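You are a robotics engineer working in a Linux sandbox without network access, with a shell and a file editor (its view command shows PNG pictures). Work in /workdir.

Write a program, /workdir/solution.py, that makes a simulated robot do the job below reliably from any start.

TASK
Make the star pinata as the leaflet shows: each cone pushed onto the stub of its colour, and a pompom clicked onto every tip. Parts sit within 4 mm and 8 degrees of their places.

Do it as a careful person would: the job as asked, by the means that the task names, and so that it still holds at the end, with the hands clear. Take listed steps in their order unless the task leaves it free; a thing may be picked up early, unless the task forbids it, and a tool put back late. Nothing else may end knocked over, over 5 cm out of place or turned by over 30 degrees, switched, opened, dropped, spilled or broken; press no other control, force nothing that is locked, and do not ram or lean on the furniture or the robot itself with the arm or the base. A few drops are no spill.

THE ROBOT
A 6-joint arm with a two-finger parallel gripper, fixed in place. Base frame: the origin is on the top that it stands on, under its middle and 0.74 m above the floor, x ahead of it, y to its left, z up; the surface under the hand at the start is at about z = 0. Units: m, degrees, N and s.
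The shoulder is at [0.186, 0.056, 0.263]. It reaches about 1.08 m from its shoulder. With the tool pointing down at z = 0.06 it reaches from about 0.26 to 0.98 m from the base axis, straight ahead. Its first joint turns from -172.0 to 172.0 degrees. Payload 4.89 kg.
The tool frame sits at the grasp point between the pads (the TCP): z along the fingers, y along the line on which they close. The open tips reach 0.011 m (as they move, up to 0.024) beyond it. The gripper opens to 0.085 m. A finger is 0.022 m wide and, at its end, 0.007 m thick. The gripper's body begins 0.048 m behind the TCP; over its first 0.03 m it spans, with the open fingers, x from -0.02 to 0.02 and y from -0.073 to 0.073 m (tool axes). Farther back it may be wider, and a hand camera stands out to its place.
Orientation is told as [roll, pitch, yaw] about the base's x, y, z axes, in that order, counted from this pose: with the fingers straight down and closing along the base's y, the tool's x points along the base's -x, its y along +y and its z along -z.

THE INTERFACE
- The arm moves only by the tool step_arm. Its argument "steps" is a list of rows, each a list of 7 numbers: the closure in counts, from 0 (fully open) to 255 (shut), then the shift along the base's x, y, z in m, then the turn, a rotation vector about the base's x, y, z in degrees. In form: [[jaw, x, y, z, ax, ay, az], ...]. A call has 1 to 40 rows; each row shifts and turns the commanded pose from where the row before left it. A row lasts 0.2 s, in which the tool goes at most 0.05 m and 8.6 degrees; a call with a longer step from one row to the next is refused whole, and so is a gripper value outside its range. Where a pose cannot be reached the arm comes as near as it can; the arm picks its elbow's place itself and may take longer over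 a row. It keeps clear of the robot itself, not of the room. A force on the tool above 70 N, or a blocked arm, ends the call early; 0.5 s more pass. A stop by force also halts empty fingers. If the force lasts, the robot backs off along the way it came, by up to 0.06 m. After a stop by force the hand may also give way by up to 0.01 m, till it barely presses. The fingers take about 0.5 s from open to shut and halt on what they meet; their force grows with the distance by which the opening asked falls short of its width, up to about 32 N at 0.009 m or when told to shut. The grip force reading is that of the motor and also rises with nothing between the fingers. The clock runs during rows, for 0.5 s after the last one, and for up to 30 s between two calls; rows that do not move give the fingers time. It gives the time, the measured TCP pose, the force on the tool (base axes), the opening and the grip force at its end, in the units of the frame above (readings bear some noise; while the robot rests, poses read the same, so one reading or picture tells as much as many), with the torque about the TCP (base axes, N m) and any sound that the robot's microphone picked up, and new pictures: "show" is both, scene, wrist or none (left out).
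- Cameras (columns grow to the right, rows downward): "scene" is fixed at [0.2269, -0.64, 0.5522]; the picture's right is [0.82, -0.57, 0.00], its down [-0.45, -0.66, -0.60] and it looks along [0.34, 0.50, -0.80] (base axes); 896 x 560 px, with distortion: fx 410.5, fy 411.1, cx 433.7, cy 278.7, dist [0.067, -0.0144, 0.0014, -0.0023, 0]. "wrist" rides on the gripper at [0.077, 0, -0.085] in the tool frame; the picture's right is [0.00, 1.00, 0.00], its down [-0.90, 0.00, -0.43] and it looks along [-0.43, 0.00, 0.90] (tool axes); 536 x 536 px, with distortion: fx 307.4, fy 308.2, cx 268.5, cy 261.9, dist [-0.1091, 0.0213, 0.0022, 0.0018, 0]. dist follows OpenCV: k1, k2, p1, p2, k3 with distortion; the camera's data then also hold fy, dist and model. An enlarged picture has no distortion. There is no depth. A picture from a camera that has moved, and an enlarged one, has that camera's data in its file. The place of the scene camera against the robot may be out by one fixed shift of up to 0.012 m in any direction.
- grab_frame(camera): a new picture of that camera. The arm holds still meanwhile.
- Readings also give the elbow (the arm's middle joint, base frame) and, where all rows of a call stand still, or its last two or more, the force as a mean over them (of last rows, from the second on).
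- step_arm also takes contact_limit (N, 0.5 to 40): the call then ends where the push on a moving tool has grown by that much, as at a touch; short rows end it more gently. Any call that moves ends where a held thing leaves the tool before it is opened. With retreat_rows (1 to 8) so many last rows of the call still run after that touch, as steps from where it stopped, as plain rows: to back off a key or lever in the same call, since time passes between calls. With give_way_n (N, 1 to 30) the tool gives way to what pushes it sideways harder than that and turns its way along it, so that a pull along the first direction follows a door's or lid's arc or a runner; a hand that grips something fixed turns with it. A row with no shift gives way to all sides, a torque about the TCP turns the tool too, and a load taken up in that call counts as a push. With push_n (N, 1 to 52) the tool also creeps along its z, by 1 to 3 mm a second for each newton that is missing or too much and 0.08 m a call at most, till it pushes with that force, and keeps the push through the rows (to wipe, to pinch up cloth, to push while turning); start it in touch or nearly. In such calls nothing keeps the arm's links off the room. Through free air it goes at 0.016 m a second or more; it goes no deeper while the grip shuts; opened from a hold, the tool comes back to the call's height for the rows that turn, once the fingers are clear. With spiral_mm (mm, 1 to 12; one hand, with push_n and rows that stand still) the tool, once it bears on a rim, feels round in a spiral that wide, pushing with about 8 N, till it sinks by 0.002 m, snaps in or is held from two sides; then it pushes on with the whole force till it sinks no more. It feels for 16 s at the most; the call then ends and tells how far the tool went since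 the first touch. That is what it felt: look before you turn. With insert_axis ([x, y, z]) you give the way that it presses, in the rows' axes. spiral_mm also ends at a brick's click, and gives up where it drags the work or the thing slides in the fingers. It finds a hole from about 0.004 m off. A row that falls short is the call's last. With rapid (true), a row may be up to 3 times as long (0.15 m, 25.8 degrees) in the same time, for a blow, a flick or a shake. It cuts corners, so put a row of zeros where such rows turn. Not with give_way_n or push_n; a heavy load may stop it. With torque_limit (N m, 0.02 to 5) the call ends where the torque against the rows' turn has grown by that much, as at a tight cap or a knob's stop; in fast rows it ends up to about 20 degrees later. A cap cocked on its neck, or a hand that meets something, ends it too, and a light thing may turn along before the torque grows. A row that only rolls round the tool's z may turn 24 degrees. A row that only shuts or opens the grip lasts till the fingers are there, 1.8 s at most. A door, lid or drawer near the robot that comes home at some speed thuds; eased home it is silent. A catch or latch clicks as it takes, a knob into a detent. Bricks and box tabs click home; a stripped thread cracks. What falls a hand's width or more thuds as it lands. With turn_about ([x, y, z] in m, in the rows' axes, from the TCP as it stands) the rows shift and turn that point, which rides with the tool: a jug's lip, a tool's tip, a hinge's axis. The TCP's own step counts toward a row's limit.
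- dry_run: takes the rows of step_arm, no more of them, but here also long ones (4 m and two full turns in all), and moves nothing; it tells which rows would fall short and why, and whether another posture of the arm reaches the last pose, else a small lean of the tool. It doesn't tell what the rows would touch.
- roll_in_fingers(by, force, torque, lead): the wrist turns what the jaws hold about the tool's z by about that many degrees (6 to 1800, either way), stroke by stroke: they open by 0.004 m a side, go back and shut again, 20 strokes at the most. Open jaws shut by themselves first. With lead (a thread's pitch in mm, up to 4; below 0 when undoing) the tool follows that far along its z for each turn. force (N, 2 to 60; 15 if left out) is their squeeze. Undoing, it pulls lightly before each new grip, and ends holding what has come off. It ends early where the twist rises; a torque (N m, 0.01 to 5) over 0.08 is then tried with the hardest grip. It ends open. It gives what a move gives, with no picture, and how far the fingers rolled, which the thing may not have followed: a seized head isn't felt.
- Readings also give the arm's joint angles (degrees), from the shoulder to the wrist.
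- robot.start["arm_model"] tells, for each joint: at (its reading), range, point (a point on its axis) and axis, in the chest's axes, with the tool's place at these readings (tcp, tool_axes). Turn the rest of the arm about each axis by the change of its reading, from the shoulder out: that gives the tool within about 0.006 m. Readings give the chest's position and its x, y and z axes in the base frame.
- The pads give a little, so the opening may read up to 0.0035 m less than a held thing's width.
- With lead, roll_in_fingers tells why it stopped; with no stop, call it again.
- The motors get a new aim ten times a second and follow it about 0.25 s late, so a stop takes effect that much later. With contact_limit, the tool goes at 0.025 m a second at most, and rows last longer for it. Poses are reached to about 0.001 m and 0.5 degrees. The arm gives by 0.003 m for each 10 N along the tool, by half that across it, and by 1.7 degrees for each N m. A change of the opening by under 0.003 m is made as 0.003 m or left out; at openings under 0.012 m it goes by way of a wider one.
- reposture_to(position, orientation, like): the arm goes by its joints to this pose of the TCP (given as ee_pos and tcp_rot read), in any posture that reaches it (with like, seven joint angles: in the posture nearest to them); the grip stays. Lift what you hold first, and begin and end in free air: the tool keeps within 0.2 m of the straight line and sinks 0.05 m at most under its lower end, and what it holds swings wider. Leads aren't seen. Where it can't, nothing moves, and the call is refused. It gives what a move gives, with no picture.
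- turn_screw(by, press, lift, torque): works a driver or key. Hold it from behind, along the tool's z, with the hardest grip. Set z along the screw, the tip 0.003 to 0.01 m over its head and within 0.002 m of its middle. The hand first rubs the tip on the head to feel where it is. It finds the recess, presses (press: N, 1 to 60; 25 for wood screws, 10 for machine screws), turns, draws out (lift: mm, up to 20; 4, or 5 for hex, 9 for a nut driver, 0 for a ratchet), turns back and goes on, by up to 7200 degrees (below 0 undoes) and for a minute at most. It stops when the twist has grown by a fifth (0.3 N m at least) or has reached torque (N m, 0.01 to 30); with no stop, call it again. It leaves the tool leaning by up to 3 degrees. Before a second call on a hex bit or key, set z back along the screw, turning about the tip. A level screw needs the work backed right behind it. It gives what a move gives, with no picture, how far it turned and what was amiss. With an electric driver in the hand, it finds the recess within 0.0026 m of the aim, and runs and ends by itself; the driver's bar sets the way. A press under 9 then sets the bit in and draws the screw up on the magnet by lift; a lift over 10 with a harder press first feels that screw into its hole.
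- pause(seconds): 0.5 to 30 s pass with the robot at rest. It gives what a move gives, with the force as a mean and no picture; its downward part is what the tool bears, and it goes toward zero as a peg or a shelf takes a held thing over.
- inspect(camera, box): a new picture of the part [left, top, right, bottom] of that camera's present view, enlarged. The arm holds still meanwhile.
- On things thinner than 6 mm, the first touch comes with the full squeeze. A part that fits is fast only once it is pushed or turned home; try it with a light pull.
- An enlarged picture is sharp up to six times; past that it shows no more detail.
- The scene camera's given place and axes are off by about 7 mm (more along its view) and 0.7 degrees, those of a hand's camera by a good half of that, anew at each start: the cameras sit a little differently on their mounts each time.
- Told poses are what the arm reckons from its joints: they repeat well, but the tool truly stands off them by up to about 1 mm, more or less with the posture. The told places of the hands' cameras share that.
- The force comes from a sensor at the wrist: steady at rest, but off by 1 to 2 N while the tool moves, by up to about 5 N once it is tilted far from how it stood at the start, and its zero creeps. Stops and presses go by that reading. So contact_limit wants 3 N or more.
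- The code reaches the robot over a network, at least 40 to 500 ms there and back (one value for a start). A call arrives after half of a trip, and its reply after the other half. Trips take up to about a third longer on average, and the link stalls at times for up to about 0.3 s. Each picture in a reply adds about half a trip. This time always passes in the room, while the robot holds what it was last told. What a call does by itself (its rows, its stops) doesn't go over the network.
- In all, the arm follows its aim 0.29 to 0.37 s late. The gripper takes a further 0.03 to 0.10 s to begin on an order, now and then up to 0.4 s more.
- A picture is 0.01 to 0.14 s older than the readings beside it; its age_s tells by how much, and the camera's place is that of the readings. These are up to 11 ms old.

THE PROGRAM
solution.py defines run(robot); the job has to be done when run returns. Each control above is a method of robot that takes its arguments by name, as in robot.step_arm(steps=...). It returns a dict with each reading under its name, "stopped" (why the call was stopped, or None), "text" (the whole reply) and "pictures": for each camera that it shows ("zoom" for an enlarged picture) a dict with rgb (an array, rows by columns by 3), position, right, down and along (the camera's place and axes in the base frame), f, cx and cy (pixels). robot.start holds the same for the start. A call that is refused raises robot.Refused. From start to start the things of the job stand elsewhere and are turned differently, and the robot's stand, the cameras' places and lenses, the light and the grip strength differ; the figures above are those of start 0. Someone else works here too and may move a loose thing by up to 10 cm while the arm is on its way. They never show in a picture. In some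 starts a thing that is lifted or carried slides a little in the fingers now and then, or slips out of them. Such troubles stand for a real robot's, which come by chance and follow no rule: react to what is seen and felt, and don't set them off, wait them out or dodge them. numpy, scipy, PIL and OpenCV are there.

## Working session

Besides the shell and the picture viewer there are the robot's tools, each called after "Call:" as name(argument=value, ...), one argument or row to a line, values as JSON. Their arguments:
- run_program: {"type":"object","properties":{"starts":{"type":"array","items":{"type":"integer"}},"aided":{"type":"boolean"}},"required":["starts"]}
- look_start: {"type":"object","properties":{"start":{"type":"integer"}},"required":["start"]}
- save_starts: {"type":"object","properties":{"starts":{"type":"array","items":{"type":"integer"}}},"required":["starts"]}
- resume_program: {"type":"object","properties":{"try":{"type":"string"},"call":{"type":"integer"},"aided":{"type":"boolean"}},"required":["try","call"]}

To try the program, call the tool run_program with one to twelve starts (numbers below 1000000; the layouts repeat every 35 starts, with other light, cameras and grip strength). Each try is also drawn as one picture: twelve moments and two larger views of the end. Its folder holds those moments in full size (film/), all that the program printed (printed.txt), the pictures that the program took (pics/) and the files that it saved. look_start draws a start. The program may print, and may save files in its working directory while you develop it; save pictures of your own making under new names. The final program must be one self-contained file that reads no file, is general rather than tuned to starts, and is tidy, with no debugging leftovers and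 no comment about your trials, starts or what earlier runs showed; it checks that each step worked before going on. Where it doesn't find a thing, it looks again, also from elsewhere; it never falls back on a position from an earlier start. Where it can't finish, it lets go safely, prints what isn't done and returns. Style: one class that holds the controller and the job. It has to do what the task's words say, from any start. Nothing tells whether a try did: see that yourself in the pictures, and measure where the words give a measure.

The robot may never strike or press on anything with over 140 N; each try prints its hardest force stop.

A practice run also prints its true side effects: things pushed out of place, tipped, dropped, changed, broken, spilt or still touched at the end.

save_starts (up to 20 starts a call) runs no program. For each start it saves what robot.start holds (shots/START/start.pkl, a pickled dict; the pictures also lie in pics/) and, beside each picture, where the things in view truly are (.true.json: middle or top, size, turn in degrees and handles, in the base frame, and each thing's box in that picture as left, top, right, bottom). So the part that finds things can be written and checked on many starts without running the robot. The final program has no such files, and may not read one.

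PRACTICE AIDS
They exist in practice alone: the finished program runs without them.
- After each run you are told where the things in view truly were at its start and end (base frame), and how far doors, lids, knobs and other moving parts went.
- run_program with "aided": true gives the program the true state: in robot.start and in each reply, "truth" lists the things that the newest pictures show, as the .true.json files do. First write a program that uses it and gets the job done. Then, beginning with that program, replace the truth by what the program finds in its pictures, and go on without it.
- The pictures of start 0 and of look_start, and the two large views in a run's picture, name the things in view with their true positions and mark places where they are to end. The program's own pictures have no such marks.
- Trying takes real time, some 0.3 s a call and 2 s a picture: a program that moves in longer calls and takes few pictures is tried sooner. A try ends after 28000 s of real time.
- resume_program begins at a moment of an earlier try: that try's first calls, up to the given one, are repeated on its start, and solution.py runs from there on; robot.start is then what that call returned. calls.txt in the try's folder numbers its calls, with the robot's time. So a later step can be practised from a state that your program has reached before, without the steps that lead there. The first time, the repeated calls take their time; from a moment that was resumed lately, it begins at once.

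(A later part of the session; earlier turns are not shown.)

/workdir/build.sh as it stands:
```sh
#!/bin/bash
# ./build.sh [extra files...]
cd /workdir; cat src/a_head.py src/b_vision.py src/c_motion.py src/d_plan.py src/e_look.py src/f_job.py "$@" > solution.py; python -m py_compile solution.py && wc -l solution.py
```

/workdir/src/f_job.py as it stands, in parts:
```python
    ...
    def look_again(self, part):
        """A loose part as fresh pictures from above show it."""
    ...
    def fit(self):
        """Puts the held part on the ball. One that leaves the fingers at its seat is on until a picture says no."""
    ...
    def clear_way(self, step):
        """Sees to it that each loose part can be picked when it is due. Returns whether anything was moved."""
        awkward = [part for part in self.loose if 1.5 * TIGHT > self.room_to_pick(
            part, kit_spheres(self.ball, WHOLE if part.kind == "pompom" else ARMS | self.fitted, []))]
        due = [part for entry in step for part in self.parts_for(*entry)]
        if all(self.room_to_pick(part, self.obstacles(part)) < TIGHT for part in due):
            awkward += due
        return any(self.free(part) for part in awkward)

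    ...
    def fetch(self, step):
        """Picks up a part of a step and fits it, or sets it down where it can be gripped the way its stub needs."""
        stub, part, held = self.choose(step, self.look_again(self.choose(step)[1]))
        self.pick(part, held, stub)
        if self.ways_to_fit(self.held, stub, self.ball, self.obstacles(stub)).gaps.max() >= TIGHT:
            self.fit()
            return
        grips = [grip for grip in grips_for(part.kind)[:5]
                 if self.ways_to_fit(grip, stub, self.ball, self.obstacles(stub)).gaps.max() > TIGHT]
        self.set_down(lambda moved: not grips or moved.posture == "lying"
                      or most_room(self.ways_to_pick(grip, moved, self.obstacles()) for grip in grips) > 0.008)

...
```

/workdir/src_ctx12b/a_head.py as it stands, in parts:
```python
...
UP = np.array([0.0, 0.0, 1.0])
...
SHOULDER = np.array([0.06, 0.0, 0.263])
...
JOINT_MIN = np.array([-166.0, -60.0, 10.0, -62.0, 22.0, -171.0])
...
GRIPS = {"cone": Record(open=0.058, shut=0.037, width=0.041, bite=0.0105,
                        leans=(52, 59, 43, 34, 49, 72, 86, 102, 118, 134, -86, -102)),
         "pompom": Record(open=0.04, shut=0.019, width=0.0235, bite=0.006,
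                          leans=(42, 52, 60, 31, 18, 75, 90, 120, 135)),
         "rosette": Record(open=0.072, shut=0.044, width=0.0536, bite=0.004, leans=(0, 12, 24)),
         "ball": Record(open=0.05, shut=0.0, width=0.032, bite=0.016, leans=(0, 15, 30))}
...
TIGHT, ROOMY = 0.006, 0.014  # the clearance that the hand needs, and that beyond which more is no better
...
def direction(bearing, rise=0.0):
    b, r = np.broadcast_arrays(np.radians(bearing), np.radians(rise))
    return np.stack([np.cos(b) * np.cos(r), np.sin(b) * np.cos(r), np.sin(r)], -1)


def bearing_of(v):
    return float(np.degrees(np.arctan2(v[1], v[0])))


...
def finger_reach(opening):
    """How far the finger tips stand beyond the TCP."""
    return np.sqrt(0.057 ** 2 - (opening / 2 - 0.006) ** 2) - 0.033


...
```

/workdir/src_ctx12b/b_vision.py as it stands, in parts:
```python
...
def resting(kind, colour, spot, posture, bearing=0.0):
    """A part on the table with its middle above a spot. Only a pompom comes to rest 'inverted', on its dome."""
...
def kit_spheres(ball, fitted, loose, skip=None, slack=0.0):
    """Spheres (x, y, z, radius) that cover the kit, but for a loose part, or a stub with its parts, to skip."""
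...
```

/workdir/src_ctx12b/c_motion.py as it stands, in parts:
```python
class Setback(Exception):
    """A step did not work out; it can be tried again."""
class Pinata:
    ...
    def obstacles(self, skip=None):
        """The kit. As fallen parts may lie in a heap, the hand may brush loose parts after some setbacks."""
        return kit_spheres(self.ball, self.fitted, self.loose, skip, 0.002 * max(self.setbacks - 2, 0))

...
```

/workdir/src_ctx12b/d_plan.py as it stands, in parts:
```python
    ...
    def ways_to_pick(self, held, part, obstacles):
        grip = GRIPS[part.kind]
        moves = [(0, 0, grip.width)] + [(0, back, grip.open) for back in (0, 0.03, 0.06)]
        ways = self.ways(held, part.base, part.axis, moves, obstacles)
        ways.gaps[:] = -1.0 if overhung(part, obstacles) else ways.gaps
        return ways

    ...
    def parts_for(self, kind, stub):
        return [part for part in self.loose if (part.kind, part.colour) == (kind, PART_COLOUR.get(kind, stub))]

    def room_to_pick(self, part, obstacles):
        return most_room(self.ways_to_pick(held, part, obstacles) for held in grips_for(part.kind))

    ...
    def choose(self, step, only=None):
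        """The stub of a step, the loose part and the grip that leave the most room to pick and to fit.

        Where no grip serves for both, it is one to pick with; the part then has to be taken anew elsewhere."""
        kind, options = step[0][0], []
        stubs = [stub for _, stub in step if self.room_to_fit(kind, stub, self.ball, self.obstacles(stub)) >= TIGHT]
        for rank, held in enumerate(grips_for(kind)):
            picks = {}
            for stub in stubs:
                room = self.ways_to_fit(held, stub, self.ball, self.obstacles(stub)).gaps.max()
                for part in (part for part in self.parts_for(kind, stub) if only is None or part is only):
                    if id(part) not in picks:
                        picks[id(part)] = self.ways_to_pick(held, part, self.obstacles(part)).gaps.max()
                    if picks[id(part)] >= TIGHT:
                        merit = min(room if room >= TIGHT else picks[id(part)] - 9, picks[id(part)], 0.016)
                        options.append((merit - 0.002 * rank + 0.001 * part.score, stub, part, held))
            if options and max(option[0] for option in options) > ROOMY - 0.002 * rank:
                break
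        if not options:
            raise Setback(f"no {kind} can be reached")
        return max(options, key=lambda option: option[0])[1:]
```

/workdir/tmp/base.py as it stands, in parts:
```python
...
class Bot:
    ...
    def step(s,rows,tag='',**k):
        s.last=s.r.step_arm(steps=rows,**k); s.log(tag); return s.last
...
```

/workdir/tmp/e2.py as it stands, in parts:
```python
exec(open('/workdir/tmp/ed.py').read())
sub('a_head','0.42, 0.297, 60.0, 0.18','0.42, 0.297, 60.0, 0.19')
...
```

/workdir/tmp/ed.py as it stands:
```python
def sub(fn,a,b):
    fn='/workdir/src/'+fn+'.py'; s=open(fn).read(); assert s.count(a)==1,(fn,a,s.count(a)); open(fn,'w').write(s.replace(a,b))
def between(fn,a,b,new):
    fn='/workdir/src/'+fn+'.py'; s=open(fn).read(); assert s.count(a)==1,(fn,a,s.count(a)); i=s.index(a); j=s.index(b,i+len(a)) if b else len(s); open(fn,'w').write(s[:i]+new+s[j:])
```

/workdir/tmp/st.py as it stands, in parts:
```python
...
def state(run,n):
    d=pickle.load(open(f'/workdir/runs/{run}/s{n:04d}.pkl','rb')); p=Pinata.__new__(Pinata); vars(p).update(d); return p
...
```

```bash
cd /workdir && cat src/a_head.py && cat tmp/st.py tmp/mkres.py; tail -30 runs/065_start130/log.txt | cut -c1-200
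```

```text
"""Builds the star pinata in the order of its leaflet.

The wrist camera finds the ball, the leaflet and the parts by fitting models of them to its pictures. Each part is
measured in the fingers, and its stub or pin just before it goes on; then it is slid on by feel. A picture of the
ball after each step, and the sound of each click, tell what is done. What has gone wrong is done again.
"""
from collections import Counter
from contextlib import suppress
from types import SimpleNamespace as Record

import cv2
import numpy as np
from scipy.spatial import cKDTree
from scipy.spatial.transform import Rotation

UP = np.array([0.0, 0.0, 1.0])
SLANT = np.array([0.48, 0.6, 0.64])  # a direction along which no part ever points

# The robot (m, degrees).
TOOL_DOWN = np.diag([-1.0, 1.0, -1.0])
SHOULDER = np.array([0.06, 0.0, 0.263])
UPPER_ARM, FOREARM, WRIST_SIDE, WRIST_LINK, HAND_LENGTH = 0.425, 0.392, 0.134, 0.1, 0.242
JOINT_MIN = np.array([-166.0, -60.0, 10.0, -62.0, 22.0, -171.0])
JOINT_MAX = np.array([166.0, 108.0, 160.0, 269.0, 158.0, 171.0])
FULL_OPENING = 0.0853
CAMERA_PLACE = np.array([0.077, 0.0, -0.085])
CAMERA_TILT = 25.5
PLATE_MIDDLE, PLATE_HALF = np.array([0.005, -0.045, 0.088]), np.array([0.155, 0.175, 0.013])
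SHOULDER_SWEEP = 0.226  # how far the shoulder's housing reaches from the first joint's axis
POLE, POLE_HEAD = np.array([-0.09, -0.17]), 0.96  # the mast on the robot's stand, and the height of what it carries
UPPER_ARM_END, FOREARM_END, WRIST_END = 11, 18, 28  # how many of the arm's spheres reach up to these places
CUT_SHORT = ("out of reach", "now the measured one")  # words of a reply whose rows did not all run

# The kit (m, degrees). Distances on the ball count from its centre.
BALL_HEIGHT, BALL_RADIUS, STUB_RISE = 0.098, 0.056, 12.0
STUB_RADIUS, STUB_CHAMFER, SIDE_STUB_END, TOP_STUB_END = 0.016, 0.0025, 0.076, 0.085
COLLAR_RADIUS, COLLAR_TOP = 0.022, 0.056
STUB_BEARING = {"red": 0, "yellow": 60, "blue": 120, "orange": 180, "green": 240, "purple": 300}
STUBS = (*STUB_BEARING, "pink")
PART_COLOUR = {"rosette": "gold", "pompom": "white"}  # a cone has the colour of its stub
CONE_SAG = 4.3
CONE_LENGTH, PIN_FOOT, POMPOM_LENGTH, ROSETTE_HEIGHT = 0.099, 0.088, 0.026, 0.009
LEAFLET_WIDTH, LEAFLET_HEIGHT, LEAFLET_LEAN, LEAFLET_DEPTH = 0.42, 0.297, 60.0, 0.19
LEAFLET_PLAY, LEAFLET_SWING = 0.024, 21.0  # how far it may be slid along and back, and turned, out of the arm's way
RESTING = {"cone": (CONE_LENGTH, 0.0205, 12.7), "pompom": (POMPOM_LENGTH, 0.012, 0.0),
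           "rosette": (ROSETTE_HEIGHT, 0.027, 0.0)}  # length, radius, dip of the axis when lying
FLAP_RINGS = np.array([(0.0248, 0.0041), (0.0229, 0.0084), (0.017, 0.0114), (0.028, 0.0047), (0.028, 0.0093),
                       (0.023, 0.013), (0.019, 0.0143)])  # height and radius of the edges of a pompom's flaps
POMPOM_PROFILE = [(0.0, 0.0118), (0.007, 0.0136), (0.012, 0.0142), (0.018, 0.0142), (0.0225, 0.0127), (0.0265, 0.0093),
                  (0.028, 0.0045)]
FLAP_ROWS, POMPOM_DOME = (0.0, 0.0083, 0.0132, 0.0183), 0.0225  # where its rows of flaps end, and its dome begins
BLOB_AREA = {"cone": 0.0018, "pompom": 0.0005, "rosette": 0.0015}

# The leaflet's steps. Within a step the order is free.
STEPS = [[("cone", "purple"), ("cone", "green"), ("cone", "red")],
         [("cone", "orange"), ("cone", "blue"), ("cone", "yellow")],
         [("rosette", "pink")], [("cone", "pink")], [("pompom", "pink")],
         [("pompom", "green"), ("pompom", "purple"), ("pompom", "red")],
         [("pompom", "yellow"), ("pompom", "blue"), ("pompom", "orange")]]
WHOLE, ARMS = {entry for step in STEPS for entry in step}, {("cone", stub) for stub in STUB_BEARING}

# For each kind: the opening on the way in, the opening asked (the cones crack in a hard grip), the part's width,
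# how far the finger tips pass its axis, and the angles between fingers and axis, the best first. At a negative
# angle the camera is on the other side.
GRIPS = {"cone": Record(open=0.058, shut=0.037, width=0.041, bite=0.0105,
                        leans=(52, 59, 43, 34, 49, 72, 86, 102, 118, 134, -86, -102)),
         "pompom": Record(open=0.04, shut=0.019, width=0.0235, bite=0.006,
                          leans=(42, 52, 60, 31, 18, 75, 90, 120, 135)),
         "rosette": Record(open=0.072, shut=0.044, width=0.0536, bite=0.004, leans=(0, 12, 24)),
         "ball": Record(open=0.05, shut=0.0, width=0.032, bite=0.016, leans=(0, 15, 30))}
STEEPEST_LEAN = 65  # a grip beyond this only serves to move a part that has fallen over
SHALLOW_BITES = {("cone", 49): 0.004}  # a grip with the very tips, for the edge of the arm's reach

# The ball slides before a side pompom clicks, so these are tapped home against its inertia with the back of the
# shut fingers. The arm lags: told to go out by the stroke and straight back, it turns round after the swing.
TAP_STROKE, TAP_SWING = 0.1, 0.072
HARDEST_PRESS = 46.0  # N, on the top pompom, which the table backs
TAP_DRIFT = 0.02  # how far the taps may carry the ball off
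FINGER_BACKS = [Record(base=np.array([0, -s * 0.007, 0.014]), axis=np.array([0.0, s, 0.0])) for s in (1, -1)]
FINGER_TIPS = Record(base=np.array([0, 0, 0.024]), axis=-UP)
MOUNT_VIEWS = [(0.25, 0, 0, 80, 0), (0.5, 0, 0, 80, 0), (0.5, 0, 0, -80, 0), (0.25, 0, 0, -80, 0),
               (0.38, 0, 0, 0, 0.19), (0.38, 0, 0, 0, -0.19), (0.27, 120, 35, 0, 0), (0.27, -120, 35, 0, 0),
               (0.45, 180, 25, 0, 0)]  # distance, bearing, tilt and roll of the camera, and how far it aims to the side
ASTRIDE_OPENING = 0.04  # the fingers turn the star by a side cone without gripping it
TIGHT, ROOMY = 0.006, 0.014  # the clearance that the hand needs, and that beyond which more is no better
HELD_TRIES = 3  # after so many tries with one grip, the part is set down and taken anew
CLOSE_UP = (0.008, 0.004, 0.002, 0.0015)  # how far off an outline is sought in a close picture, round by round
GONE_BELOW = {"cone": 0.3, "rosette": 0.75, "pompom": 0.2}  # share of a fitted part's outline that has its colour

# Ranges of hue, saturation and brightness once a picture is divided by the table's colour. The foil cones
# mirror the table, which in these terms pales them but keeps their hue.
TABLE_TINT = np.array([1.22, 1.0, 0.72])
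COLOURS = {
    "purple": [((-122, -68), (0.24, 1), (0.1, 9))],
    "pink": [((-90, -62), (0.26, 0.54), (0.4, 9)), ((-102, -62), (0.26, 0.64), (1.6, 9)),
             ((-62, -10), (0.26, 0.8), (0.35, 9))],
    "red": [((-30, 12), (0.3, 1), (0.1, 9))],
    "orange": [((17, 35), (0.34, 1), (0.2, 9))],
    "yellow": [((37, 85), (0.32, 1), (0.2, 9)), ((42, 180), (0.12, 0.45), (1.15, 9))],
    "green": [((90, 163), (0.3, 1), (0.12, 1.3))],
    "blue": [((206, 234), (0.42, 1), (0.12, 9))],
    "white": [((192, 232), (0.16, 0.5), (0.15, 9))],
    "paper": [((192, 232), (0.14, 0.45), (0.45, 9))],
    "table": [((-125, 235), (0, 0.17), (0.35, 1.6))],
}
COLOURS["gold"] = COLOURS["yellow"] + [((180, 232), (0.12, 0.5), (1.4, 9))]  # the flat rosette may mirror the lamp
MIDDLE_HUE = {"purple": (-125, -74), "pink": (-70, -12), "red": (-8, 9)}


def unit(v):
    v = np.asarray(v, float)
    return v / np.maximum(np.linalg.norm(v, axis=-1, keepdims=True), 1e-12)


def turn(axis, degrees):
    """Rotation matrices about the base axis 'x', 'y' or 'z'."""
    a = np.radians(np.asarray(degrees, float))
    i = "xyz".index(axis)
    j, k = (i + 1) % 3, (i + 2) % 3
    m = np.zeros(a.shape + (3, 3))
    m[..., i, i] = 1.0
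    m[..., j, j] = m[..., k, k] = np.cos(a)
    m[..., k, j] = np.sin(a)
    m[..., j, k] = -np.sin(a)
    return m


def direction(bearing, rise=0.0):
    b, r = np.broadcast_arrays(np.radians(bearing), np.radians(rise))
    return np.stack([np.cos(b) * np.cos(r), np.sin(b) * np.cos(r), np.sin(r)], -1)


def bearing_of(v):
    return float(np.degrees(np.arctan2(v[1], v[0])))


def angle_between(a, b):
    return float(np.degrees(np.arccos(np.clip(unit(a) @ unit(b), -1.0, 1.0))))


def frame_along(z, x=None):
    """Axes (as columns) with the given z, and with x as near to the given one as can be."""
    z = unit(z)
    x = np.eye(3)[np.argmin(np.abs(z))] if x is None else np.asarray(x, float)
    x = unit(x - z * (x @ z))
    return np.column_stack([x, np.cross(z, x), z])


def level_frame(z):
    """Axes with the given z and a level x."""
    x = np.cross(UP, z)
    return frame_along(z, x if np.linalg.norm(x) > 0.1 else (0, 1, 0))


def across(v, axis):
    """The part of a vector that is square to an axis."""
    return v - (v @ axis) * axis


def turn_by(vector):
    """The rotation matrix of a rotation vector in degrees."""
    return Rotation.from_rotvec(vector, degrees=True).as_matrix()


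def turn_between(start, end):
    """The rotation vector, in degrees, that takes one set of axes to another."""
    return Rotation.from_matrix(end @ start.T).as_rotvec(degrees=True)


def arm_frames(q):
    """Side axis, elbow, wrist, wrist link, TCP and tool axes for joint angles (..., 6)."""
    q = np.asarray(q, float)
    side = direction(q[..., 0] + 90)
    elbow = SHOULDER + UPPER_ARM * direction(q[..., 0], 90 - q[..., 1])
    wrist = elbow + FOREARM * direction(q[..., 0], 90 - q[..., 1] - q[..., 2])
    pitch = q[..., 1] + q[..., 2] - q[..., 3]
    link = direction(q[..., 0], -pitch)
    axes = (turn("z", q[..., 0]) @ turn("y", pitch) @ turn("x", 90 - q[..., 4])
            @ turn("z", -q[..., 5]) @ TOOL_DOWN)
    tcp = wrist + WRIST_SIDE * side + WRIST_LINK * link + HAND_LENGTH * axes[..., 2]
    return side, elbow, wrist, link, tcp, axes


def joint_angles(tcp, axes):
    """Elbow-up joint angles (..., 6) for tool poses; NaN where the arm cannot take them."""
    w = tcp - HAND_LENGTH * axes[..., 2] - SHOULDER
    with np.errstate(invalid="ignore"):
        out = np.sqrt(w[..., 0] ** 2 + w[..., 1] ** 2 - WRIST_SIDE ** 2)
        q1 = np.degrees(np.arctan2(w[..., 1], w[..., 0]) - np.arctan2(WRIST_SIDE, out))
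        m = turn("z", -q1) @ axes @ TOOL_DOWN
        pitch = np.arctan2(m[..., 0, 2], m[..., 2, 2])
        q5 = 90 + np.degrees(np.arcsin(np.clip(m[..., 1, 2], -1, 1)))
        q6 = -np.degrees(np.arctan2(m[..., 1, 0], m[..., 1, 1]))
        f, z = out - WRIST_LINK * np.cos(pitch), w[..., 2] + WRIST_LINK * np.sin(pitch)
        q3 = np.arccos((f * f + z * z - UPPER_ARM ** 2 - FOREARM ** 2) / (2 * UPPER_ARM * FOREARM))
        q2 = np.arctan2(f, z) - np.arctan2(FOREARM * np.sin(q3), UPPER_ARM + FOREARM * np.cos(q3))
        q = np.stack([q1, *np.degrees([q2, q3, q2 + q3 - pitch]), q5, q6], -1)
        fine = ((q >= JOINT_MIN) & (q <= JOINT_MAX)).all(-1)
    return np.where(fine[..., None], q, np.nan)


def finger_reach(opening):
    """How far the finger tips stand beyond the TCP."""
    return np.sqrt(0.057 ** 2 - (opening / 2 - 0.006) ** 2) - 0.033


def arm_spheres(q):
    """The middles (n, WRIST_END, 3) and the radii of spheres that cover the arm, for joint angles (n, 6)."""
    side, elbow, wrist, link, tcp, axes = arm_frames(q)
    arm = [(SHOULDER + 0.14 * side, 0.08), (elbow + 0.13 * side, 0.075), (elbow + 0.02 * side, 0.07)]
    arm += [(SHOULDER + 0.138 * side + t * (elbow - SHOULDER), 0.062) for t in np.linspace(0.2, 0.9, 8)]
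    arm += [(elbow + 0.007 * side + t * (wrist - elbow), 0.05) for t in np.linspace(0.2, 0.9, 7)]
    arm += [(wrist + t * side, 0.049) for t in (-0.018, 0.02, 0.06)]
    arm += [(wrist + WRIST_SIDE * side + t * link, 0.048) for t in (-0.022, 0.01, 0.05)]
    arm += [(tcp - t * axes[..., 2], 0.047) for t in (0.264, 0.235, 0.2, 0.17)]
    return np.stack([middle for middle, _ in arm], 1), [radius for _, radius in arm]


def gaps_to_robot(points, radii):
    """How far the spheres of the arm and the hand keep from the robot's stand and from the links before them."""
    pole = np.linalg.norm(points[..., :2] - POLE, axis=-1)
    gaps = np.minimum(pole - 0.04, np.maximum(pole - 0.3, POLE_HEAD - points[..., 2]))
    outer = np.s_[:, FOREARM_END - 3:]
    far = points[outer]
    column = np.maximum(np.linalg.norm(far[..., :2] - SHOULDER[:2], axis=-1) - 0.087, far[..., 2] - 0.345)
    pedestal = np.maximum(np.linalg.norm(far[..., :2], axis=-1) - 0.125, far[..., 2] - 0.08)
    plate = box_distance(far - PLATE_MIDDLE, PLATE_HALF)
    plate[:, 3] -= 0.035  # the housing of the first wrist joint juts out
    gaps[outer] = np.minimum.reduce([gaps[outer], plate, column, pedestal])
    for first, link, margin in ((FOREARM_END, np.s_[:UPPER_ARM_END], 0.007),
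                                (WRIST_END, np.s_[UPPER_ARM_END:FOREARM_END], 0.0)):
        apart = np.linalg.norm(points[:, first:, None] - points[:, None, link], axis=-1) - radii[link] - margin
        gaps[:, first:] = np.minimum(gaps[:, first:], apart.min(-1))
    return gaps - radii


def hand_spheres(opening):
    """Spheres (x, y, z, radius) in the tool frame that cover the hand."""
    half, tip, k = opening / 2, finger_reach(opening), opening / FULL_OPENING
    spheres = [(0, 0, -0.14, 0.044), (0, 0, -0.115, 0.043), (0, 0, -0.067, 0.022),
               (-0.05, 0, -0.122, 0.019), (-0.05, 0, -0.099, 0.019),
               (0.088, 0, -0.097, 0.025), (0.058, 0, -0.118, 0.014)]
    for s in (-1, 1):
        knee = np.array([0, s * (0.055 + 0.012 * k), -0.064 - 0.019 * k, 0.014])
        heel = np.array([0, s * (half + 0.024), tip - 0.044, 0.014])
        spheres += [(0, s * 0.024, -0.086, 0.025), knee, (2 * knee + heel) / 3, (knee + 2 * heel) / 3, heel]
        for x in (-1, 1):
            spheres += [(x * 0.01, s * (half + 0.008), tip - 0.046, 0.0105),
                        (x * 0.01, s * (half / 2 + 0.011), tip / 2 - 0.06, 0.011)]
            spheres += [(x * 0.005, s * (half + 0.006), tip - back, 0.0072) for back in (0.006, 0.017, 0.029)]
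    return np.array(spheres, float)


def part_spheres(kind, base, axis):
    """Spheres (x, y, z, radius) that cover a loose part."""
    if kind == "rosette":
        ring = base + ROSETTE_HEIGHT / 2 * axis + 0.022 * direction(np.arange(0, 360, 30)) @ frame_along(axis).T
        return np.column_stack([ring, np.full(len(ring), 0.007)])
    chain = {"cone": [(0.016, 0.0225), (0.034, 0.018), (0.05, 0.0145), (0.064, 0.0115), (0.076, 0.009),
                      (0.086, 0.0065), (0.095, 0.005)],
             "pompom": [(0.013, 0.0145)]}[kind]
    return np.array([[*(base + h * axis), r] for h, r in chain])


def holding(kind, lean):
    """How a part lies in the tool frame when the fingers lean by so much from its axis and stop short of its base."""
    grip, axis = GRIPS[kind], direction(0, lean - 90)
    bite = SHALLOW_BITES.get((kind, lean), grip.bite)
    height = 0.009 if kind == "pompom" and lean > 90 else 0.002 + bite * abs(axis[2]) + 0.011 * abs(axis[0])
    return Record(kind=kind, lean=lean, axis=axis, base=(finger_reach(grip.width) - bite) * UP - height * axis)


def grips_for(kind):
    return [holding(kind, lean) for lean in GRIPS[kind].leans]


def poses_for(held, base, axis):
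    """Tool poses all round an axis that bring something in the tool frame to a place."""
    axes = level_frame(axis) @ turn("z", np.arange(0, 360, 10)) @ level_frame(held.axis).T
    return base - axes @ held.base, axes


def in_sight(points, radius, spheres):
    """Which balls round points of the tool frame the wrist camera sees past the spheres."""
    lines, middles = points - CAMERA_PLACE, spheres[:, :3] - CAMERA_PLACE
    lengths = np.linalg.norm(lines, axis=1, keepdims=True)
    ahead = np.clip(unit(lines) @ middles.T, 0, lengths)
    gaps = np.linalg.norm(middles - ahead[..., None] * unit(lines)[:, None], axis=-1) - spheres[:, 3]
    free = (gaps > radius * ahead / lengths) | (ahead < 0.015)
    local = lines @ turn("y", -CAMERA_TILT)
    return free.all(1) & (np.abs(local[:, :2]).max(1) + radius < 0.8 * local[:, 2])


def joined(ways):
    return Record(**{key: np.concatenate([vars(some)[key] for some in ways]) for key in ("tcp", "axes", "gaps")})


def most_room(options):
    """The most clearance that any of some sets of ways offers, up to what is roomy."""
    room = -1.0
    for ways in options:
        room = max(room, ways.gaps.max())
        if room >= ROOMY:
            return ROOMY
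    return room


def box_distance(points, half):
    d = np.abs(points) - half
    return np.linalg.norm(np.maximum(d, 0), axis=-1) + np.minimum(d.max(-1), 0)


exec(open('/workdir/solution.py').read()); exec(open('/workdir/tmp/dev.py').read())
def state(run,n):
    d=pickle.load(open(f'/workdir/runs/{run}/s{n:04d}.pkl','rb')); p=Pinata.__new__(Pinata); vars(p).update(d); return p
def table(p,part,obs=None):
    obs=p.obstacles(part) if obs is None else obs
    return {h.lean:(round(1e3*p.ways_to_pick(h,part,obs).gaps.max(),1)) for h in grips_for(part.kind)}
import sys,pickle
d=pickle.load(open(f'/workdir/runs/{sys.argv[1]}/s{int(sys.argv[2]):04d}.pkl','rb'))
for p in d['loose']+[d['held']]:
    if p and p.kind=='rosette': p.colour='gold'
pickle.dump(d,open('/workdir/tmp/resume.pkl','wb'))
[629] ---- call 420 fitted 5 clicked 0
[636] look_at_ball -> (85, [578.4, -123.1], 325.4, 10)
[636] survey ([], (0.42, None))
[640] survey -> (1, [])
[640] SETBACK no cone can be reached ['advance:2099', 'advance:2014', 'fetch:1980', 'choose:1365']
[640] ---- call 428 fitted 5 clicked 0
[647] look_at_ball -> (88, [578.4, -123.3], 325.4, 10)
[647] survey ([], (0.42, None))
[652] survey -> (1, [])
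[652] SETBACK no cone can be reached ['advance:2099', 'advance:2014', 'fetch:1980', 'choose:1365']
[652] ---- call 436 fitted 5 clicked 0
[659] look_at_ball -> (91, [578.2, -123.0], 325.4, 10)
[659] survey ([], (0.42, None))
[664] survey -> (1, [])
[664] SETBACK no cone can be reached ['advance:2099', 'advance:2014', 'fetch:1980', 'choose:1365']
[664] ---- call 444 fitted 5 clicked 0
[671] look_at_ball -> (94, [578.6, -122.9], 325.4, 10)
[671] survey ([], (0.42, None))
[678] survey -> (1, [])
[678] SETBACK no cone can be reached ['advance:2099', 'advance:2014', 'fetch:1980', 'choose:1365']
[678] ---- call 452 fitted 5 clicked 0
[685] look_at_ball -> (97, [578.6, -123.0], 325.4, 10)
[685] survey ([], (0.42, None))
[689] survey -> (1, [])
[689] SETBACK no cone can be reached ['advance:2099', 'advance:2014', 'fetch:1980', 'choose:1365']
[689] ---- call 460 fitted 5 clicked 0
[697] look_at_ball -> (100, [578.5, -123.0], 325.4, 10)
[697] survey ([], (0.42, None))
[702] survey -> (1, [])
[702] SETBACK no cone can be reached ['advance:2099', 'advance:2014', 'fetch:1980', 'choose:1365']
```

```bash
cd /workdir && cp -r src src_ctx13a && cat src/c_motion.py && grep -n "stood_up" -A8 src/b_vision.py | head -40; ls runs/065_start130/s0*.pkl | tail -30 | tr '\n' ' '
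```

```text
class Setback(Exception):
    """A step did not work out; it can be tried again."""


class Pinata:
    """The controller and the job."""

    def __init__(self, robot):
        self.robot, self.reading = robot, robot.start
        self.aim, self.opening = (self.tcp, self.axes), self.reading["gripper_width"]
        self.lens = robot.start["pictures"]["wrist"]
        self.mount, self.calibrated, self.table = np.zeros(6), False, 130 * TABLE_TINT
        self.ball = self.leaflet = self.held = self.lost = None
        self.loose, self.ground = [], []  # the parts on the table, and points known to lie on it
        self.trail, self.blocked = [], []  # the arm's last path, and postures in which it was stopped
        self.placed, self.fitted = set(), set()  # the parts that were put on the ball, and those of them still on it
        self.clicked, self.reseated = set(), Counter()
        self.overshoot, self.swung, self.setbacks, self.sounds = 0.006, 0.0, 0, ""
        self.random = np.random.default_rng(0)

    # ------------------------------------------------------------------ the room

    def obstacles(self, skip=None):
        """The kit. As fallen parts may lie in a heap, the hand may brush loose parts after some setbacks."""
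        return kit_spheres(self.ball, self.fitted, self.loose, skip, 0.002 * max(self.setbacks - 2, 0))

    def clearance(self, q, opening, obstacles, load=None):
        """The least gap between the robot and the room for joint angles (n, 6); NaN counts as a clash.

        The fingers have to work close to things: they get an allowance, and count as clear of the table
        unless they all but touch it. After some setbacks they may brush the leaflet, where a part may have rolled."""
        q, hand = np.atleast_2d(q), hand_spheres(opening)
        fingers, held = WRIST_END + np.flatnonzero(hand[:, 2] > -0.042), np.s_[WRIST_END + len(hand):]
        hand = hand if load is None else np.vstack([hand, load])
        gaps, valid = np.full(len(q), -1.0), np.flatnonzero(~np.isnan(q).any(1))
        for chunk in filter(len, np.array_split(valid, len(valid) // 200 + 1)):
            (points, radii), (tcp, axes) = arm_spheres(q[chunk]), arm_frames(q[chunk])[4:]
            points = np.concatenate([points, tcp[:, None] + hand[:, :3] @ axes.transpose(0, 2, 1)], 1)
            radii = np.concatenate([radii, hand[:, 3]])
            squares = ((points ** 2).sum(-1)[..., None] + (obstacles[:, :3] ** 2).sum(-1)
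                       - 2 * points @ obstacles[:, :3].T)
            kit = (np.sqrt(np.maximum(squares, 0)) - obstacles[:, 3]).min(-1) - radii
            kit[:, fingers] += 0.008
            paper = leaflet_distance(self.leaflet, points) - radii
            paper[:, 0], paper[:, 3:5] = 1.0, paper[:, 3:5] + (0.025, 0.012)  # free_shoulder sees to the shoulder
            paper[:, fingers] += np.clip(0.006 * (self.setbacks - 1), 0.0, 0.018)
            table = points[..., 2] - radii
            table[:, fingers] = np.where(table[:, fingers] > 0.0005, 1.0, table[:, fingers] - 0.0005)
            table[:, held] = 1.0
            gaps[chunk] = np.minimum.reduce([kit, paper, table, gaps_to_robot(points, radii)]).min(1)
        return gaps

    # ------------------------------------------------------------------ moving

    @property
    def tcp(self):
        return np.array(self.reading["ee_pos"], float)

    @property
    def axes(self):
        return Rotation.from_euler("xyz", self.reading["tcp_rot"], degrees=True).as_matrix() @ TOOL_DOWN

    @property
    def joints(self):
        return np.delete(np.array(self.reading["joint angles"], float), 2)

    def load(self):
        """Spheres in the tool frame that cover what the fingers hold."""
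        return None if self.held is None else part_spheres(self.held.kind, self.held.base, self.held.axis)

    def fingers_hold(self, kind):
        return self.reading["grip_force"] > 1.2 and -0.004 < self.reading["gripper_width"] - GRIPS[kind].width < 0.009

    def note(self, reading, doubts=2):
        """Takes in a reply, and with it the sounds and whether the fingers still hold their part.

        The grip force may dip for a moment with the part still held, so a loss counts only if it lasts."""
        self.reading = reading
        self.sounds += str(reading.get("heard", ""))
        if not self.held or self.fingers_hold(self.held.kind):
            return
        if not doubts:
            kind, self.held, self.lost, self.aim = self.held.kind, None, self.tcp, (self.tcp, self.axes)
            raise Setback(f"the {kind} has slipped from the fingers")
        self.note(self.robot.pause(seconds=0.5), doubts - 1)

    def send(self, rows, **options):
        """Runs rows of (shift, turn). Returns whether all of them ran to their end."""
        jaw = int(np.clip(round(255 * (1 - self.opening / FULL_OPENING)), 0, 255))
        for first in range(0, len(rows), 40):
            batch = np.array(rows[first:first + 40], float)
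            reply = self.robot.step_arm(steps=[[jaw, *row] for row in batch.tolist()], **options)
            self.note(reply)
            for row in batch:
                self.aim = (self.aim[0] + row[:3], turn_by(row[3:]) @ self.aim[1])
            if reply["stopped"] or any(words in reply["text"] for words in CUT_SHORT):
                self.aim = (self.tcp, self.axes)
                return False
        return True

    @staticmethod
    def rows_through(poses, pace, swing):
        """Rows that lead through tool poses, at most pace (m) and swing (degrees) a row."""
        rows = []
        for (p0, r0), (p1, r1) in zip(poses, poses[1:]):
            shift, twist = p1 - p0, turn_between(r0, r1)
            count = int(max(1, np.ceil(np.linalg.norm(shift) / pace), np.ceil(np.linalg.norm(twist) / swing)))
            rows += [np.concatenate([shift, twist]) / count] * count
        return rows

    def glide(self, tcp, axes=None, pace=0.015, **options):
        """Moves the tool along a straight line."""
        goal = (np.asarray(tcp, float), self.aim[1] if axes is None else axes)
        return self.send(self.rows_through([self.aim, goal], pace, 6.0), **options)

    def settle(self, tcp, axes):
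        """Moves along a straight line, then takes out what the joints' friction leaves of the way."""
        arrived = self.glide(tcp, axes)
        for _ in range(4):
            if not arrived or np.linalg.norm(tcp - self.tcp) < 0.0004:
                break
            arrived = self.glide(self.aim[0] + 0.8 * (tcp - self.tcp))
        if not arrived:
            self.blocked.append(self.joints)
            raise Setback("the hand was stopped on its way in")

    def set_fingers(self, opening):
        self.opening = opening
        self.send([np.zeros(6)])

    def rest(self):
        """Lets the arm come to rest. Returns the force on the tool."""
        self.note(self.robot.pause(seconds=0.5))
        return np.array(self.reading["wrist_force"], float)

    @staticmethod
    def between(q0, q1, spacing=1.5):
        """Joint angles in even steps from one posture to another."""
        weights = np.array([1.0, 1.0, 0.8, 0.5, 0.5, 0.2])
        count = int(np.ceil(np.linalg.norm((q1 - q0) * weights) / spacing))
        return np.linspace(q0, q1, max(count, 1) + 1)

    def find_path(self, start, goal, opening, load, margin):
        """Joint waypoints that keep the margin from the room, but for what the two ends lack of it."""
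        obstacles = self.obstacles()
        ends = np.array([start, goal])
        end_gaps = self.clearance(ends, opening, obstacles, load)
        end_places = arm_frames(ends)[4]

        def free(q0, q1):
            q = self.between(q0, q1)
            places = arm_frames(q)[4]
            away = np.linalg.norm(places[:, None] - end_places, axis=-1)
            needed = np.minimum(margin, (end_gaps - 0.003 + 0.15 * away).min(1))
            floor = np.minimum(0.07, (end_places[:, 2] - 0.003 + 0.1 * away).min(1))
            return bool((places[:, 2] >= floor).all()
                        and (self.clearance(q[::4], opening, obstacles, load) >= needed[::4]).all()
                        and (self.clearance(q, opening, obstacles, load) >= needed).all())

        def roomy(q):
            return -80 < q[1] + q[2] - q[3] < 80 and self.clearance(q, opening, obstacles, load)[0] >= margin

        if free(start, goal):
            return [start, goal]
        trees = [self.retreats(start, free), self.retreats(goal, free)]
        for q in self.trail[::-1]:
            parent = next((k for k in range(len(trees[0]))[::-1] if free(trees[0][k][0], q)), None)
            trees[0] += [] if parent is None else [(q, parent)]
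        link = self.link_trees(trees, free, roomy)
        return link and self.shortened(self.to_root(trees[0], link[0])[::-1] + self.to_root(trees[1], link[1]), free)

    @staticmethod
    def retreats(root, free):
        """A tree of (joint angles, index of the parent) that leads from a posture up and back."""
        tree, (tcp, axes) = [(root, None)], arm_frames(root)[4:]
        for rise in (0.05, 0.1, 0.16, 0.24):
            for back in (0.0, 0.06):
                q = joint_angles(tcp + rise * UP - back * axes[:, 2], axes)
                if not np.isnan(q).any() and free(root, q):
                    tree.append((q, 0))
        return tree

    @staticmethod
    def to_root(tree, index):
        path = []
        while index is not None:
            q, index = tree[index]
            path.append(q)
        return path

    def link_trees(self, trees, free, roomy):
        """Grows two trees by random postures until they meet. Returns the indices at which they do, or None."""
        for i, j in sorted(np.ndindex(len(trees[0]), len(trees[1])), key=sum):
            if free(trees[0][i][0], trees[1][j][0]):
                return i, j
        roots = np.array([tree[0][0] for tree in trees])
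        low, high = np.maximum(roots.min(0) - 45, JOINT_MIN), np.minimum(roots.max(0) + 45, JOINT_MAX)
        for q in filter(roomy, (self.random.uniform(low, high) for _ in range(1200))):
            link = []
            for tree in trees:
                nearest = np.argsort([np.abs(node - q)[:5].sum() for node, _ in tree])[:3]
                parent = next((int(i) for i in nearest if free(tree[i][0], q)), None)
                if parent is not None:
                    tree.append((q, parent))
                    link.append(len(tree) - 1)
            if len(link) == 2:
                return link
        return None

    def shortened(self, path, free):
        """A path with its corners cut and without needless waypoints."""
        for _ in range(25):
            if len(path) < 3:
                break
            i, j = sorted(self.random.choice(len(path) - 1, 2, replace=False))
            a, b = (path[k] + self.random.random() * (path[k + 1] - path[k]) for k in (i, j))
            if free(a, b):
                path = path[:i + 1] + [a, b] + path[j + 1:]
        kept = [0]
        while kept[-1] < len(path) - 1:
            kept.append(next((j for j in range(len(path) - 1, kept[-1] + 1, -1) if free(path[kept[-1]], path[j])),
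                             kept[-1] + 1))
        return [path[k] for k in kept]

    def travel(self, tcp, axes):
        """Takes the tool to a pose round all known obstacles."""
        goal = joint_angles(tcp, axes)
        if np.isnan(goal).any():
            raise Setback("a pose is out of reach")
        opening, load = max(self.opening, self.reading["gripper_width"]), self.load()
        path = next(filter(None, (self.find_path(self.joints, goal, opening, load, margin)
                                  for margin in (0.025, 0.01, 0.003))), None)
        if path is None:
            raise Setback("there is no free way for the arm")
        self.aim, self.trail = (self.tcp, self.axes), path
        poses = [self.aim]
        for q0, q1 in zip(path, path[1:]):
            q = self.between(q0, q1, spacing=0.25)
            _, _, _, _, places, frames = arm_frames(q)
            pace = np.interp(self.clearance(q[::4], opening, self.obstacles(), load), [0.01, 0.08], [0.014, 0.04])
            pace = np.repeat(pace, 4)[:len(q) - 1]
            swing = np.degrees(Rotation.from_matrix(frames[1:] @ frames[:-1].transpose(0, 2, 1)).magnitude())
            cost = np.maximum.reduce([np.linalg.norm(np.diff(places, axis=0), axis=1) / pace, swing / 7.0,
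                                      np.abs(np.diff(q, axis=0)).max(1) / 8.0])
            total = np.concatenate([[0.0], np.cumsum(cost)])
            marks = np.linspace(0, total[-1], int(np.ceil(total[-1])) + 1)[1:]
            for t in np.interp(marks, total, np.linspace(0, 1, len(q))):
                poses.append(tuple(arm_frames(q0 + t * (q1 - q0))[4:]))
        if not self.send(self.rows_through(poses + [(tcp, axes)], 0.048, 8.4)):
            raise Setback("the arm was stopped on its way")
225:def stood_up(part):
226-    """A pompom is about as long as it is wide. Only to be moved, it can be gripped as if it stood, however it lies."""
227-    if part.kind == "pompom":
228-        vars(part).update(vars(resting(part.kind, part.colour, part.base + POMPOM_LENGTH / 2 * part.axis, "upright")))
229-    return part
230-
231-
232-def refit(views, part, others, reaches):
233-    """A part on the table, moved to where the pictures show it, and how well it agrees with them."""
runs/065_start130/s0000.pkl runs/065_start130/s0082.pkl runs/065_start130/s0135.pkl runs/065_start130/s0191.pkl runs/065_start130/s0248.pkl runs/065_start130/s0305.pkl runs/065_start130/s0359.pkl runs/065_start130/s0364.pkl runs/065_start130/s0369.pkl runs/065_start130/s0374.pkl runs/065_start130/s0382.pkl runs/065_start130/s0390.pkl runs/065_start130/s0412.pkl runs/065_start130/s0420.pkl runs/065_start130/s0428.pkl runs/065_start130/s0436.pkl runs/065_start130/s0444.pkl runs/065_start130/s0452.pkl runs/065_start130/s0460.pkl 
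```

```bash
cd /workdir && cat > tmp/reach2.py <<'EOF'
exec(open('/workdir/tmp/st.py').read())
p=state('065_start130',359)
p.leaflet=None if False else p.leaflet
part=[q for q in p.loose if q.kind=='cone' and q.colour=='orange'][0]
print(part.base, np.linalg.norm((part.base-SHOULDER)[:2]), bearing_of(part.base-SHOULDER))
b=bearing_of(part.base-SHOULDER)
obs=kit_spheres(None,set(),[])
def reach(held):
    best=0
    for r in np.arange(1.0,1.2,0.002):
        q=resting('cone','orange',SHOULDER*(1,1,0)+r*direction(b),'upright')
        w=p.ways_to_pick(held,q,obs)
        if w.gaps.max()>=TIGHT: best=r
    return round(best,3)
def hold(lean,bite,extra):
    grip,axis=GRIPS['cone'],direction(0,lean-90)
    height=0.002+bite*abs(axis[2])+0.011*abs(axis[0])+extra
    return Record(kind='cone',lean=lean,axis=axis,base=(finger_reach(grip.width)-bite)*UP-height*axis)
for q3 in (10,5):
    JOINT_MIN[2]=q3
    for extra in (0,0.01,0.02):
        print(q3,extra,{l:reach(hold(l,0.004,extra)) for l in (43,46,49,52,55,58,62,66,72)})
EOF
python tmp/reach2.py
```

```text
[ 1.0398 -0.431   0.    ] 1.0704119164090156 -23.745328071607812
10 0 {43: np.float64(1.064), 46: np.float64(1.068), 49: np.float64(1.068), 52: np.float64(1.07), 55: np.float64(1.07), 58: np.float64(1.03), 62: 0, 66: 0, 72: 0}
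10 0.01 {43: np.float64(1.066), 46: np.float64(1.07), 49: np.float64(1.07), 52: np.float64(1.072), 55: np.float64(1.072), 58: np.float64(1.05), 62: 0, 66: 0, 72: 0}
10 0.02 {43: np.float64(1.066), 46: np.float64(1.072), 49: np.float64(1.072), 52: np.float64(1.074), 55: np.float64(1.074), 58: np.float64(1.074), 62: np.float64(1.008), 66: 0, 72: 0}
5 0 {43: np.float64(1.066), 46: np.float64(1.07), 49: np.float64(1.07), 52: np.float64(1.072), 55: np.float64(1.072), 58: np.float64(1.032), 62: 0, 66: 0, 72: 0}
5 0.01 {43: np.float64(1.068), 46: np.float64(1.072), 49: np.float64(1.072), 52: np.float64(1.074), 55: np.float64(1.074), 58: np.float64(1.054), 62: 0, 66: 0, 72: 0}
5 0.02 {43: np.float64(1.07), 46: np.float64(1.074), 49: np.float64(1.074), 52: np.float64(1.076), 55: np.float64(1.076), 58: np.float64(1.076), 62: np.float64(1.01), 66: 0, 72: 0}
```

```bash
cd /workdir && cat > tmp/e1.py <<'EOF'
exec(open('/workdir/tmp/ed.py').read())
sub('d_plan','''    def room_to_pick(self, part, obstacles):
''','''    def due(self, step):
        return [part for entry in step for part in self.parts_for(*entry)]

    def room_to_pick(self, part, obstacles):
''')
sub('d_plan','''        """The stub of a step, the loose part and the grip that leave the most room to pick and to fit.
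''','''        """The stub of a step, the loose part and the grip that leave the most room to pick and to fit, or None.
''')
sub('d_plan','''        if not options:
            raise Setback(f"no {kind} can be reached")
        return max(options, key=lambda option: option[0])[1:]
''','''        return max(options, key=lambda option: option[0])[1:] if options else None
''')
sub('f_job','''        due = [part for entry in step for part in self.parts_for(*entry)]
        if all(self.room_to_pick(part, self.obstacles(part)) < TIGHT for part in due):
            awkward += due
''','''        if all(self.room_to_pick(part, self.obstacles(part)) < TIGHT for part in self.due(step)):
            awkward += self.due(step)
''')
sub('f_job','''        """Picks up a part of a step and fits it, or sets it down where it can be gripped the way its stub needs."""
        stub, part, held = self.choose(step, self.look_again(self.choose(step)[1]))
''','''        """Picks up a part of a step and fits it, or sets it down where it can be gripped the way its stub needs.

        If none seems to be within reach, the one that was seen from farthest off may have been misjudged."""
        choice = self.choose(step)
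        part = choice[1] if choice else max(self.due(step), key=lambda part: part.range, default=None)
        choice = part and self.choose(step, self.look_again(part))
        if not choice:
            raise Setback(f"no {step[0][0]} can be reached")
        stub, part, held = choice
''')
sub('a_head','JOINT_MIN = np.array([-166.0, -60.0, 10.0,','JOINT_MIN = np.array([-166.0, -60.0, 7.0,')
EOF
python tmp/e1.py && grep -n "choose" src/*.py tmp/ksim.py && ./build.sh && python tmp/lint.py; python tmp/mkres.py 065_start130 359; grep -n "resume" src/z_debug.py; ./build.sh src/z_debug.py; cat runs/065_start130/calls.txt | sed -n '355,365p' | cut -c1-150
```

```text
src/d_plan.py:191:    def choose(self, step, only=None):
src/f_job.py:382:        choice = self.choose(step)
src/f_job.py:384:        choice = part and self.choose(step, self.look_again(part))
2057 solution.py
unused top ['run']
attrs never read []
unused methods []
unused methods ['__init__']
no doc ['__init__']
long funcs []
long lines []
42:    res=robot.start['time']>0 and pickle.load(open('/workdir/tmp/resume.pkl','rb'))
2187 solution.py
355 540.5 s step_arm
356 542.2 s step_arm
357 543.8 s step_arm
358 545.0 s step_arm
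359 546.8 s step_arm
360 550.3 s step_arm
361 551.4 s pause
362 551.6 s grab_frame
363 553.0 s pause
364 553.2 s inspect
365 555.8 s step_arm
```

Call:
resume_program(
  try="065_start130",
  call=359,
)

```text
start 130: the program ran to its end; ended at 1592 s after 699 calls; force stops 0; side effects: none; picture: runs/066_start130/film.png
truly, at the start (base frame, m): pinata ball middle [0.557, -0.142, 0.092], turned -55.0 degrees; red cone middle [0.276, -0.063, 0.05], turned 112.0 degrees; yellow cone middle [0.767, -0.262, 0.05], turned 71.0 degrees; blue cone middle [0.393, -0.015, 0.05], turned -35.0 degrees; orange cone middle [1.036, -0.431, 0.05], turned -124.0 degrees; green cone middle [0.305, 0.198, 0.05], turned 179.0 degrees; purple cone middle [0.692, -0.354, 0.05], turned 52.0 degrees; pink cone middle [0.341, -0.19, 0.05], turned -162.0 degrees; gold rosette middle [0.963, -0.239, 0.005], turned -168.0 degrees; white pompom middle [0.837, -0.517, 0.013], turned 141.0 degrees; white pompom middle [0.878, -0.281, 0.013], turned 61.0 degrees; white pompom middle [0.887, -0.366, 0.013], turned 65.0 degrees; white pompom middle [0.475, 0.076, 0.013], turned -46.0 degrees; white pompom middle [0.429, -0.085, 0.013], turned -114.0 degrees; white pompom middle [0.641, -0.038, 0.013], turned 94.0 degrees; white pompom middle [0.42, 0.173, 0.013], turned -59.0 degrees
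truly, at the end (base frame, m): pinata ball middle [0.595, -0.118, 0.092], turned -35.0 degrees; red cone middle [0.682, -0.177, 0.117], turned -140.0 degrees; yellow cone middle [0.69, -0.072, 0.117], turned -80.0 degrees; blue cone middle [0.603, -0.013, 0.117], turned 174.0 degrees; orange cone middle [0.508, -0.058, 0.117], turned 51.0 degrees; green cone middle [0.5, -0.163, 0.117], turned 127.0 degrees; purple cone middle [0.587, -0.223, 0.117], turned 176.0 degrees; pink cone middle [0.595, -0.118, 0.213], turned -131.0 degrees; gold rosette middle [0.595, -0.118, 0.159], turned -177.0 degrees; white pompom middle [0.584, -0.275, 0.123], turned 160.0 degrees; white pompom middle [0.607, 0.038, 0.125], turned -151.0 degrees; white pompom middle [0.466, -0.029, 0.123], turned 30.0 degrees; white pompom middle [0.595, -0.118, 0.264], turned -35.0 degrees; white pompom middle [0.725, -0.206, 0.124], turned -130.0 degrees; white pompom middle [0.736, -0.049, 0.124], turned -74.0 degrees; white pompom middle [0.453, -0.185, 0.123], turned -71.0 degrees
fitted 15 clicked 7 setbacks 3 pics 180 cpu 41
```

```bash
cd /workdir && grep -HE "SETBACK|PROUD|STRUCK|thud|out of reach" runs/066_*/log.txt | cut -c1-170; head -40 runs/066_start130/log.txt | cut -c1-170; for s in 135 147 132; do echo == $s; grep -E "SETBACK|PROUD|STRUCK|thud" runs/065_start$s/log.txt | cut -c1-170; done
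```

```text
runs/066_start130/log.txt:[561] SETBACK no cone can be reached ['make:2042', 'advance:2106', 'advance:2021', 'fetch:1986']
runs/066_start130/log.txt:[1042] SETBACK the pompom has not clicked ['advance:2106', 'advance:2016', 'g:2113', 'click:1848']
runs/066_start130/log.txt:[1092] SETBACK the fingers have missed the pompom ['advance:2021', 'fetch:1988', 'g:2113', 'pick:1643']
[547] ---- call 359 fitted 5 clicked 0
[553] look_at_ball -> (66, [558.2, -122.5], 325.5, 10)
[561] SETBACK no cone can be reached ['make:2042', 'advance:2106', 'advance:2021', 'fetch:1986']
[561] ---- call 367 fitted 5 clicked 0
[568] look_at_ball -> (69, [558.3, -122.7], 325.5, 10)
[568] shift_ball (True, [558.3, -122.7], 325, 'to', [578.3, -122.7], 325, 17.8)
[589] ---- call 386 fitted 5 clicked 0
[595] look_at_ball -> (72, [577.9, -123.1], 325.4, 10)
[601] pick ('cone', 'orange', 'upright', [1037.1, -431.1], 49, ('orange',))
[605]   refit 74 [-0.5, -0.1] share 0.97 upright 0
[611]   landing 0.6 cone 49
[613] pick -> (0.0401, 11.5)
[613] fit ('cone', 'orange')
[615]   fit_piece orange [75] shift [-0.5, 0.4, 0.3] tilt 0.7 share 0.94
[628]   fit_piece orange [76, 77] shift [-0.4, -0.6, 0.6] tilt 0.2 share 0.84
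[630]   fit_piece orange [78] shift [0.0, 0.3, 0.3] tilt 0.3 share 0.92
[664]   slide 19.8/20.0 True end(h,v) [1.0, 0.6] 12(0.6,0.1):1.1(-1.8,0.2) 15(0.1,-0.2):0.3(1.5,0.3) 23(1.0,0.6):2.8(-0.2,-1.0)
[668] ---- call 437 fitted 6 clicked 0
[675] look_at_ball -> (80, [577.5, -123.7], 325.7, 9)
[682] pick ('rosette', 'gold', 'upright', [963.7, -239.6], 12, ('pink',))
[685]   refit 82 [-0.5, -0.5] share 0.80 upright 0
[692]   landing 0.6 rosette 12
[694] pick -> (0.0547, 26.2)
[694] fit ('rosette', 'pink')
[696]   fit_piece gold [83] shift [0.5, -0.1, 0.3] tilt 0.1 share 0.94
[705]   fit_piece pink [84, 85] shift [0.0, -0.3, 0.3] tilt 0.6 share 0.83
[707]   fit_piece gold [86] shift [-0.3, 0.3, 0.1] tilt 0.1 share 0.80
[749]   slide 28.6/29.0 True end(h,v) [-0.2, -0.0] 30(0.3,0.8):0.8(-0.1,-0.7) 31(0.5,1.1):2.7(0.2,0.4) 31(-0.2,-0.0):6.1(1.2,2.9)
[753] ---- call 494 fitted 7 clicked 0
[759] look_at_ball -> (88, [577.8, -124.0], 325.7, 8)
[764] pick ('cone', 'pink', 'upright', [341.4, -190.2], 43, ('pink',))
[776]   refit 90 [0.5, 0.1] share 0.96 upright 0
[785]   landing 0.3 cone 43
[788] pick -> (0.0401, 10.1)
[788] fit ('cone', 'pink')
[789]   fit_piece pink [91] shift [0.9, 0.1, 0.1] tilt 0.6 share 0.97
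[799]   fit_piece pink [92, 93] shift [-0.3, 0.7, 0.2] tilt 0.2 share 0.99
[800]   fit_piece pink [94] shift [-0.0, -0.4, 0.0] tilt 0.1 share 0.97
[834]   slide 20.3/20.0 True end(h,v) [0.4, -0.5] 15(0.3,0.3):0.4(0.2,-1.1) 23(0.4,-0.5):4.5(0.2,0.5)
[838] ---- call 549 fitted 8 clicked 0
== 135
[136] SETBACK there is no spot to set the cone down ['<genexpr>:1922', 'relocate:1902', 'g:2106', 'set_down:1701']
[189] SETBACK the pompom is not where it was ['free:1915', 'relocate:1900', 'g:2106', 'pick:1631']
[354] SETBACK there is no spot to set the cone down ['<genexpr>:1922', 'relocate:1902', 'g:2106', 'set_down:1701']
[454] SETBACK there is no spot to set the cone down ['<genexpr>:1922', 'relocate:1902', 'g:2106', 'set_down:1701']
== 147
[244] SETBACK there is no spot to set the pompom down ['free:1915', 'relocate:1902', 'g:2106', 'set_down:1701']
[248] SETBACK the pompom has slipped from the fingers ['send:1001', 'note:993', 'note:993', 'note:992']
[498] SETBACK there is no spot to set the cone down ['<genexpr>:1922', 'relocate:1902', 'g:2106', 'set_down:1701']
[1236] SETBACK no pompom can be reached ['advance:2099', 'advance:2014', 'fetch:1980', 'choose:1365']
[1565] SETBACK no pompom can be reached ['advance:2099', 'advance:2014', 'fetch:1980', 'choose:1365']
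[1845] SETBACK the pompom has slipped from the fingers ['send:1001', 'note:993', 'note:993', 'note:992']
[1886] SETBACK the pompom does not lie in the fingers as it should ['fetch:1983', 'g:2106', 'fit:1798', 'measure_held:1676']
== 132
[1144] heard snap, thud
```

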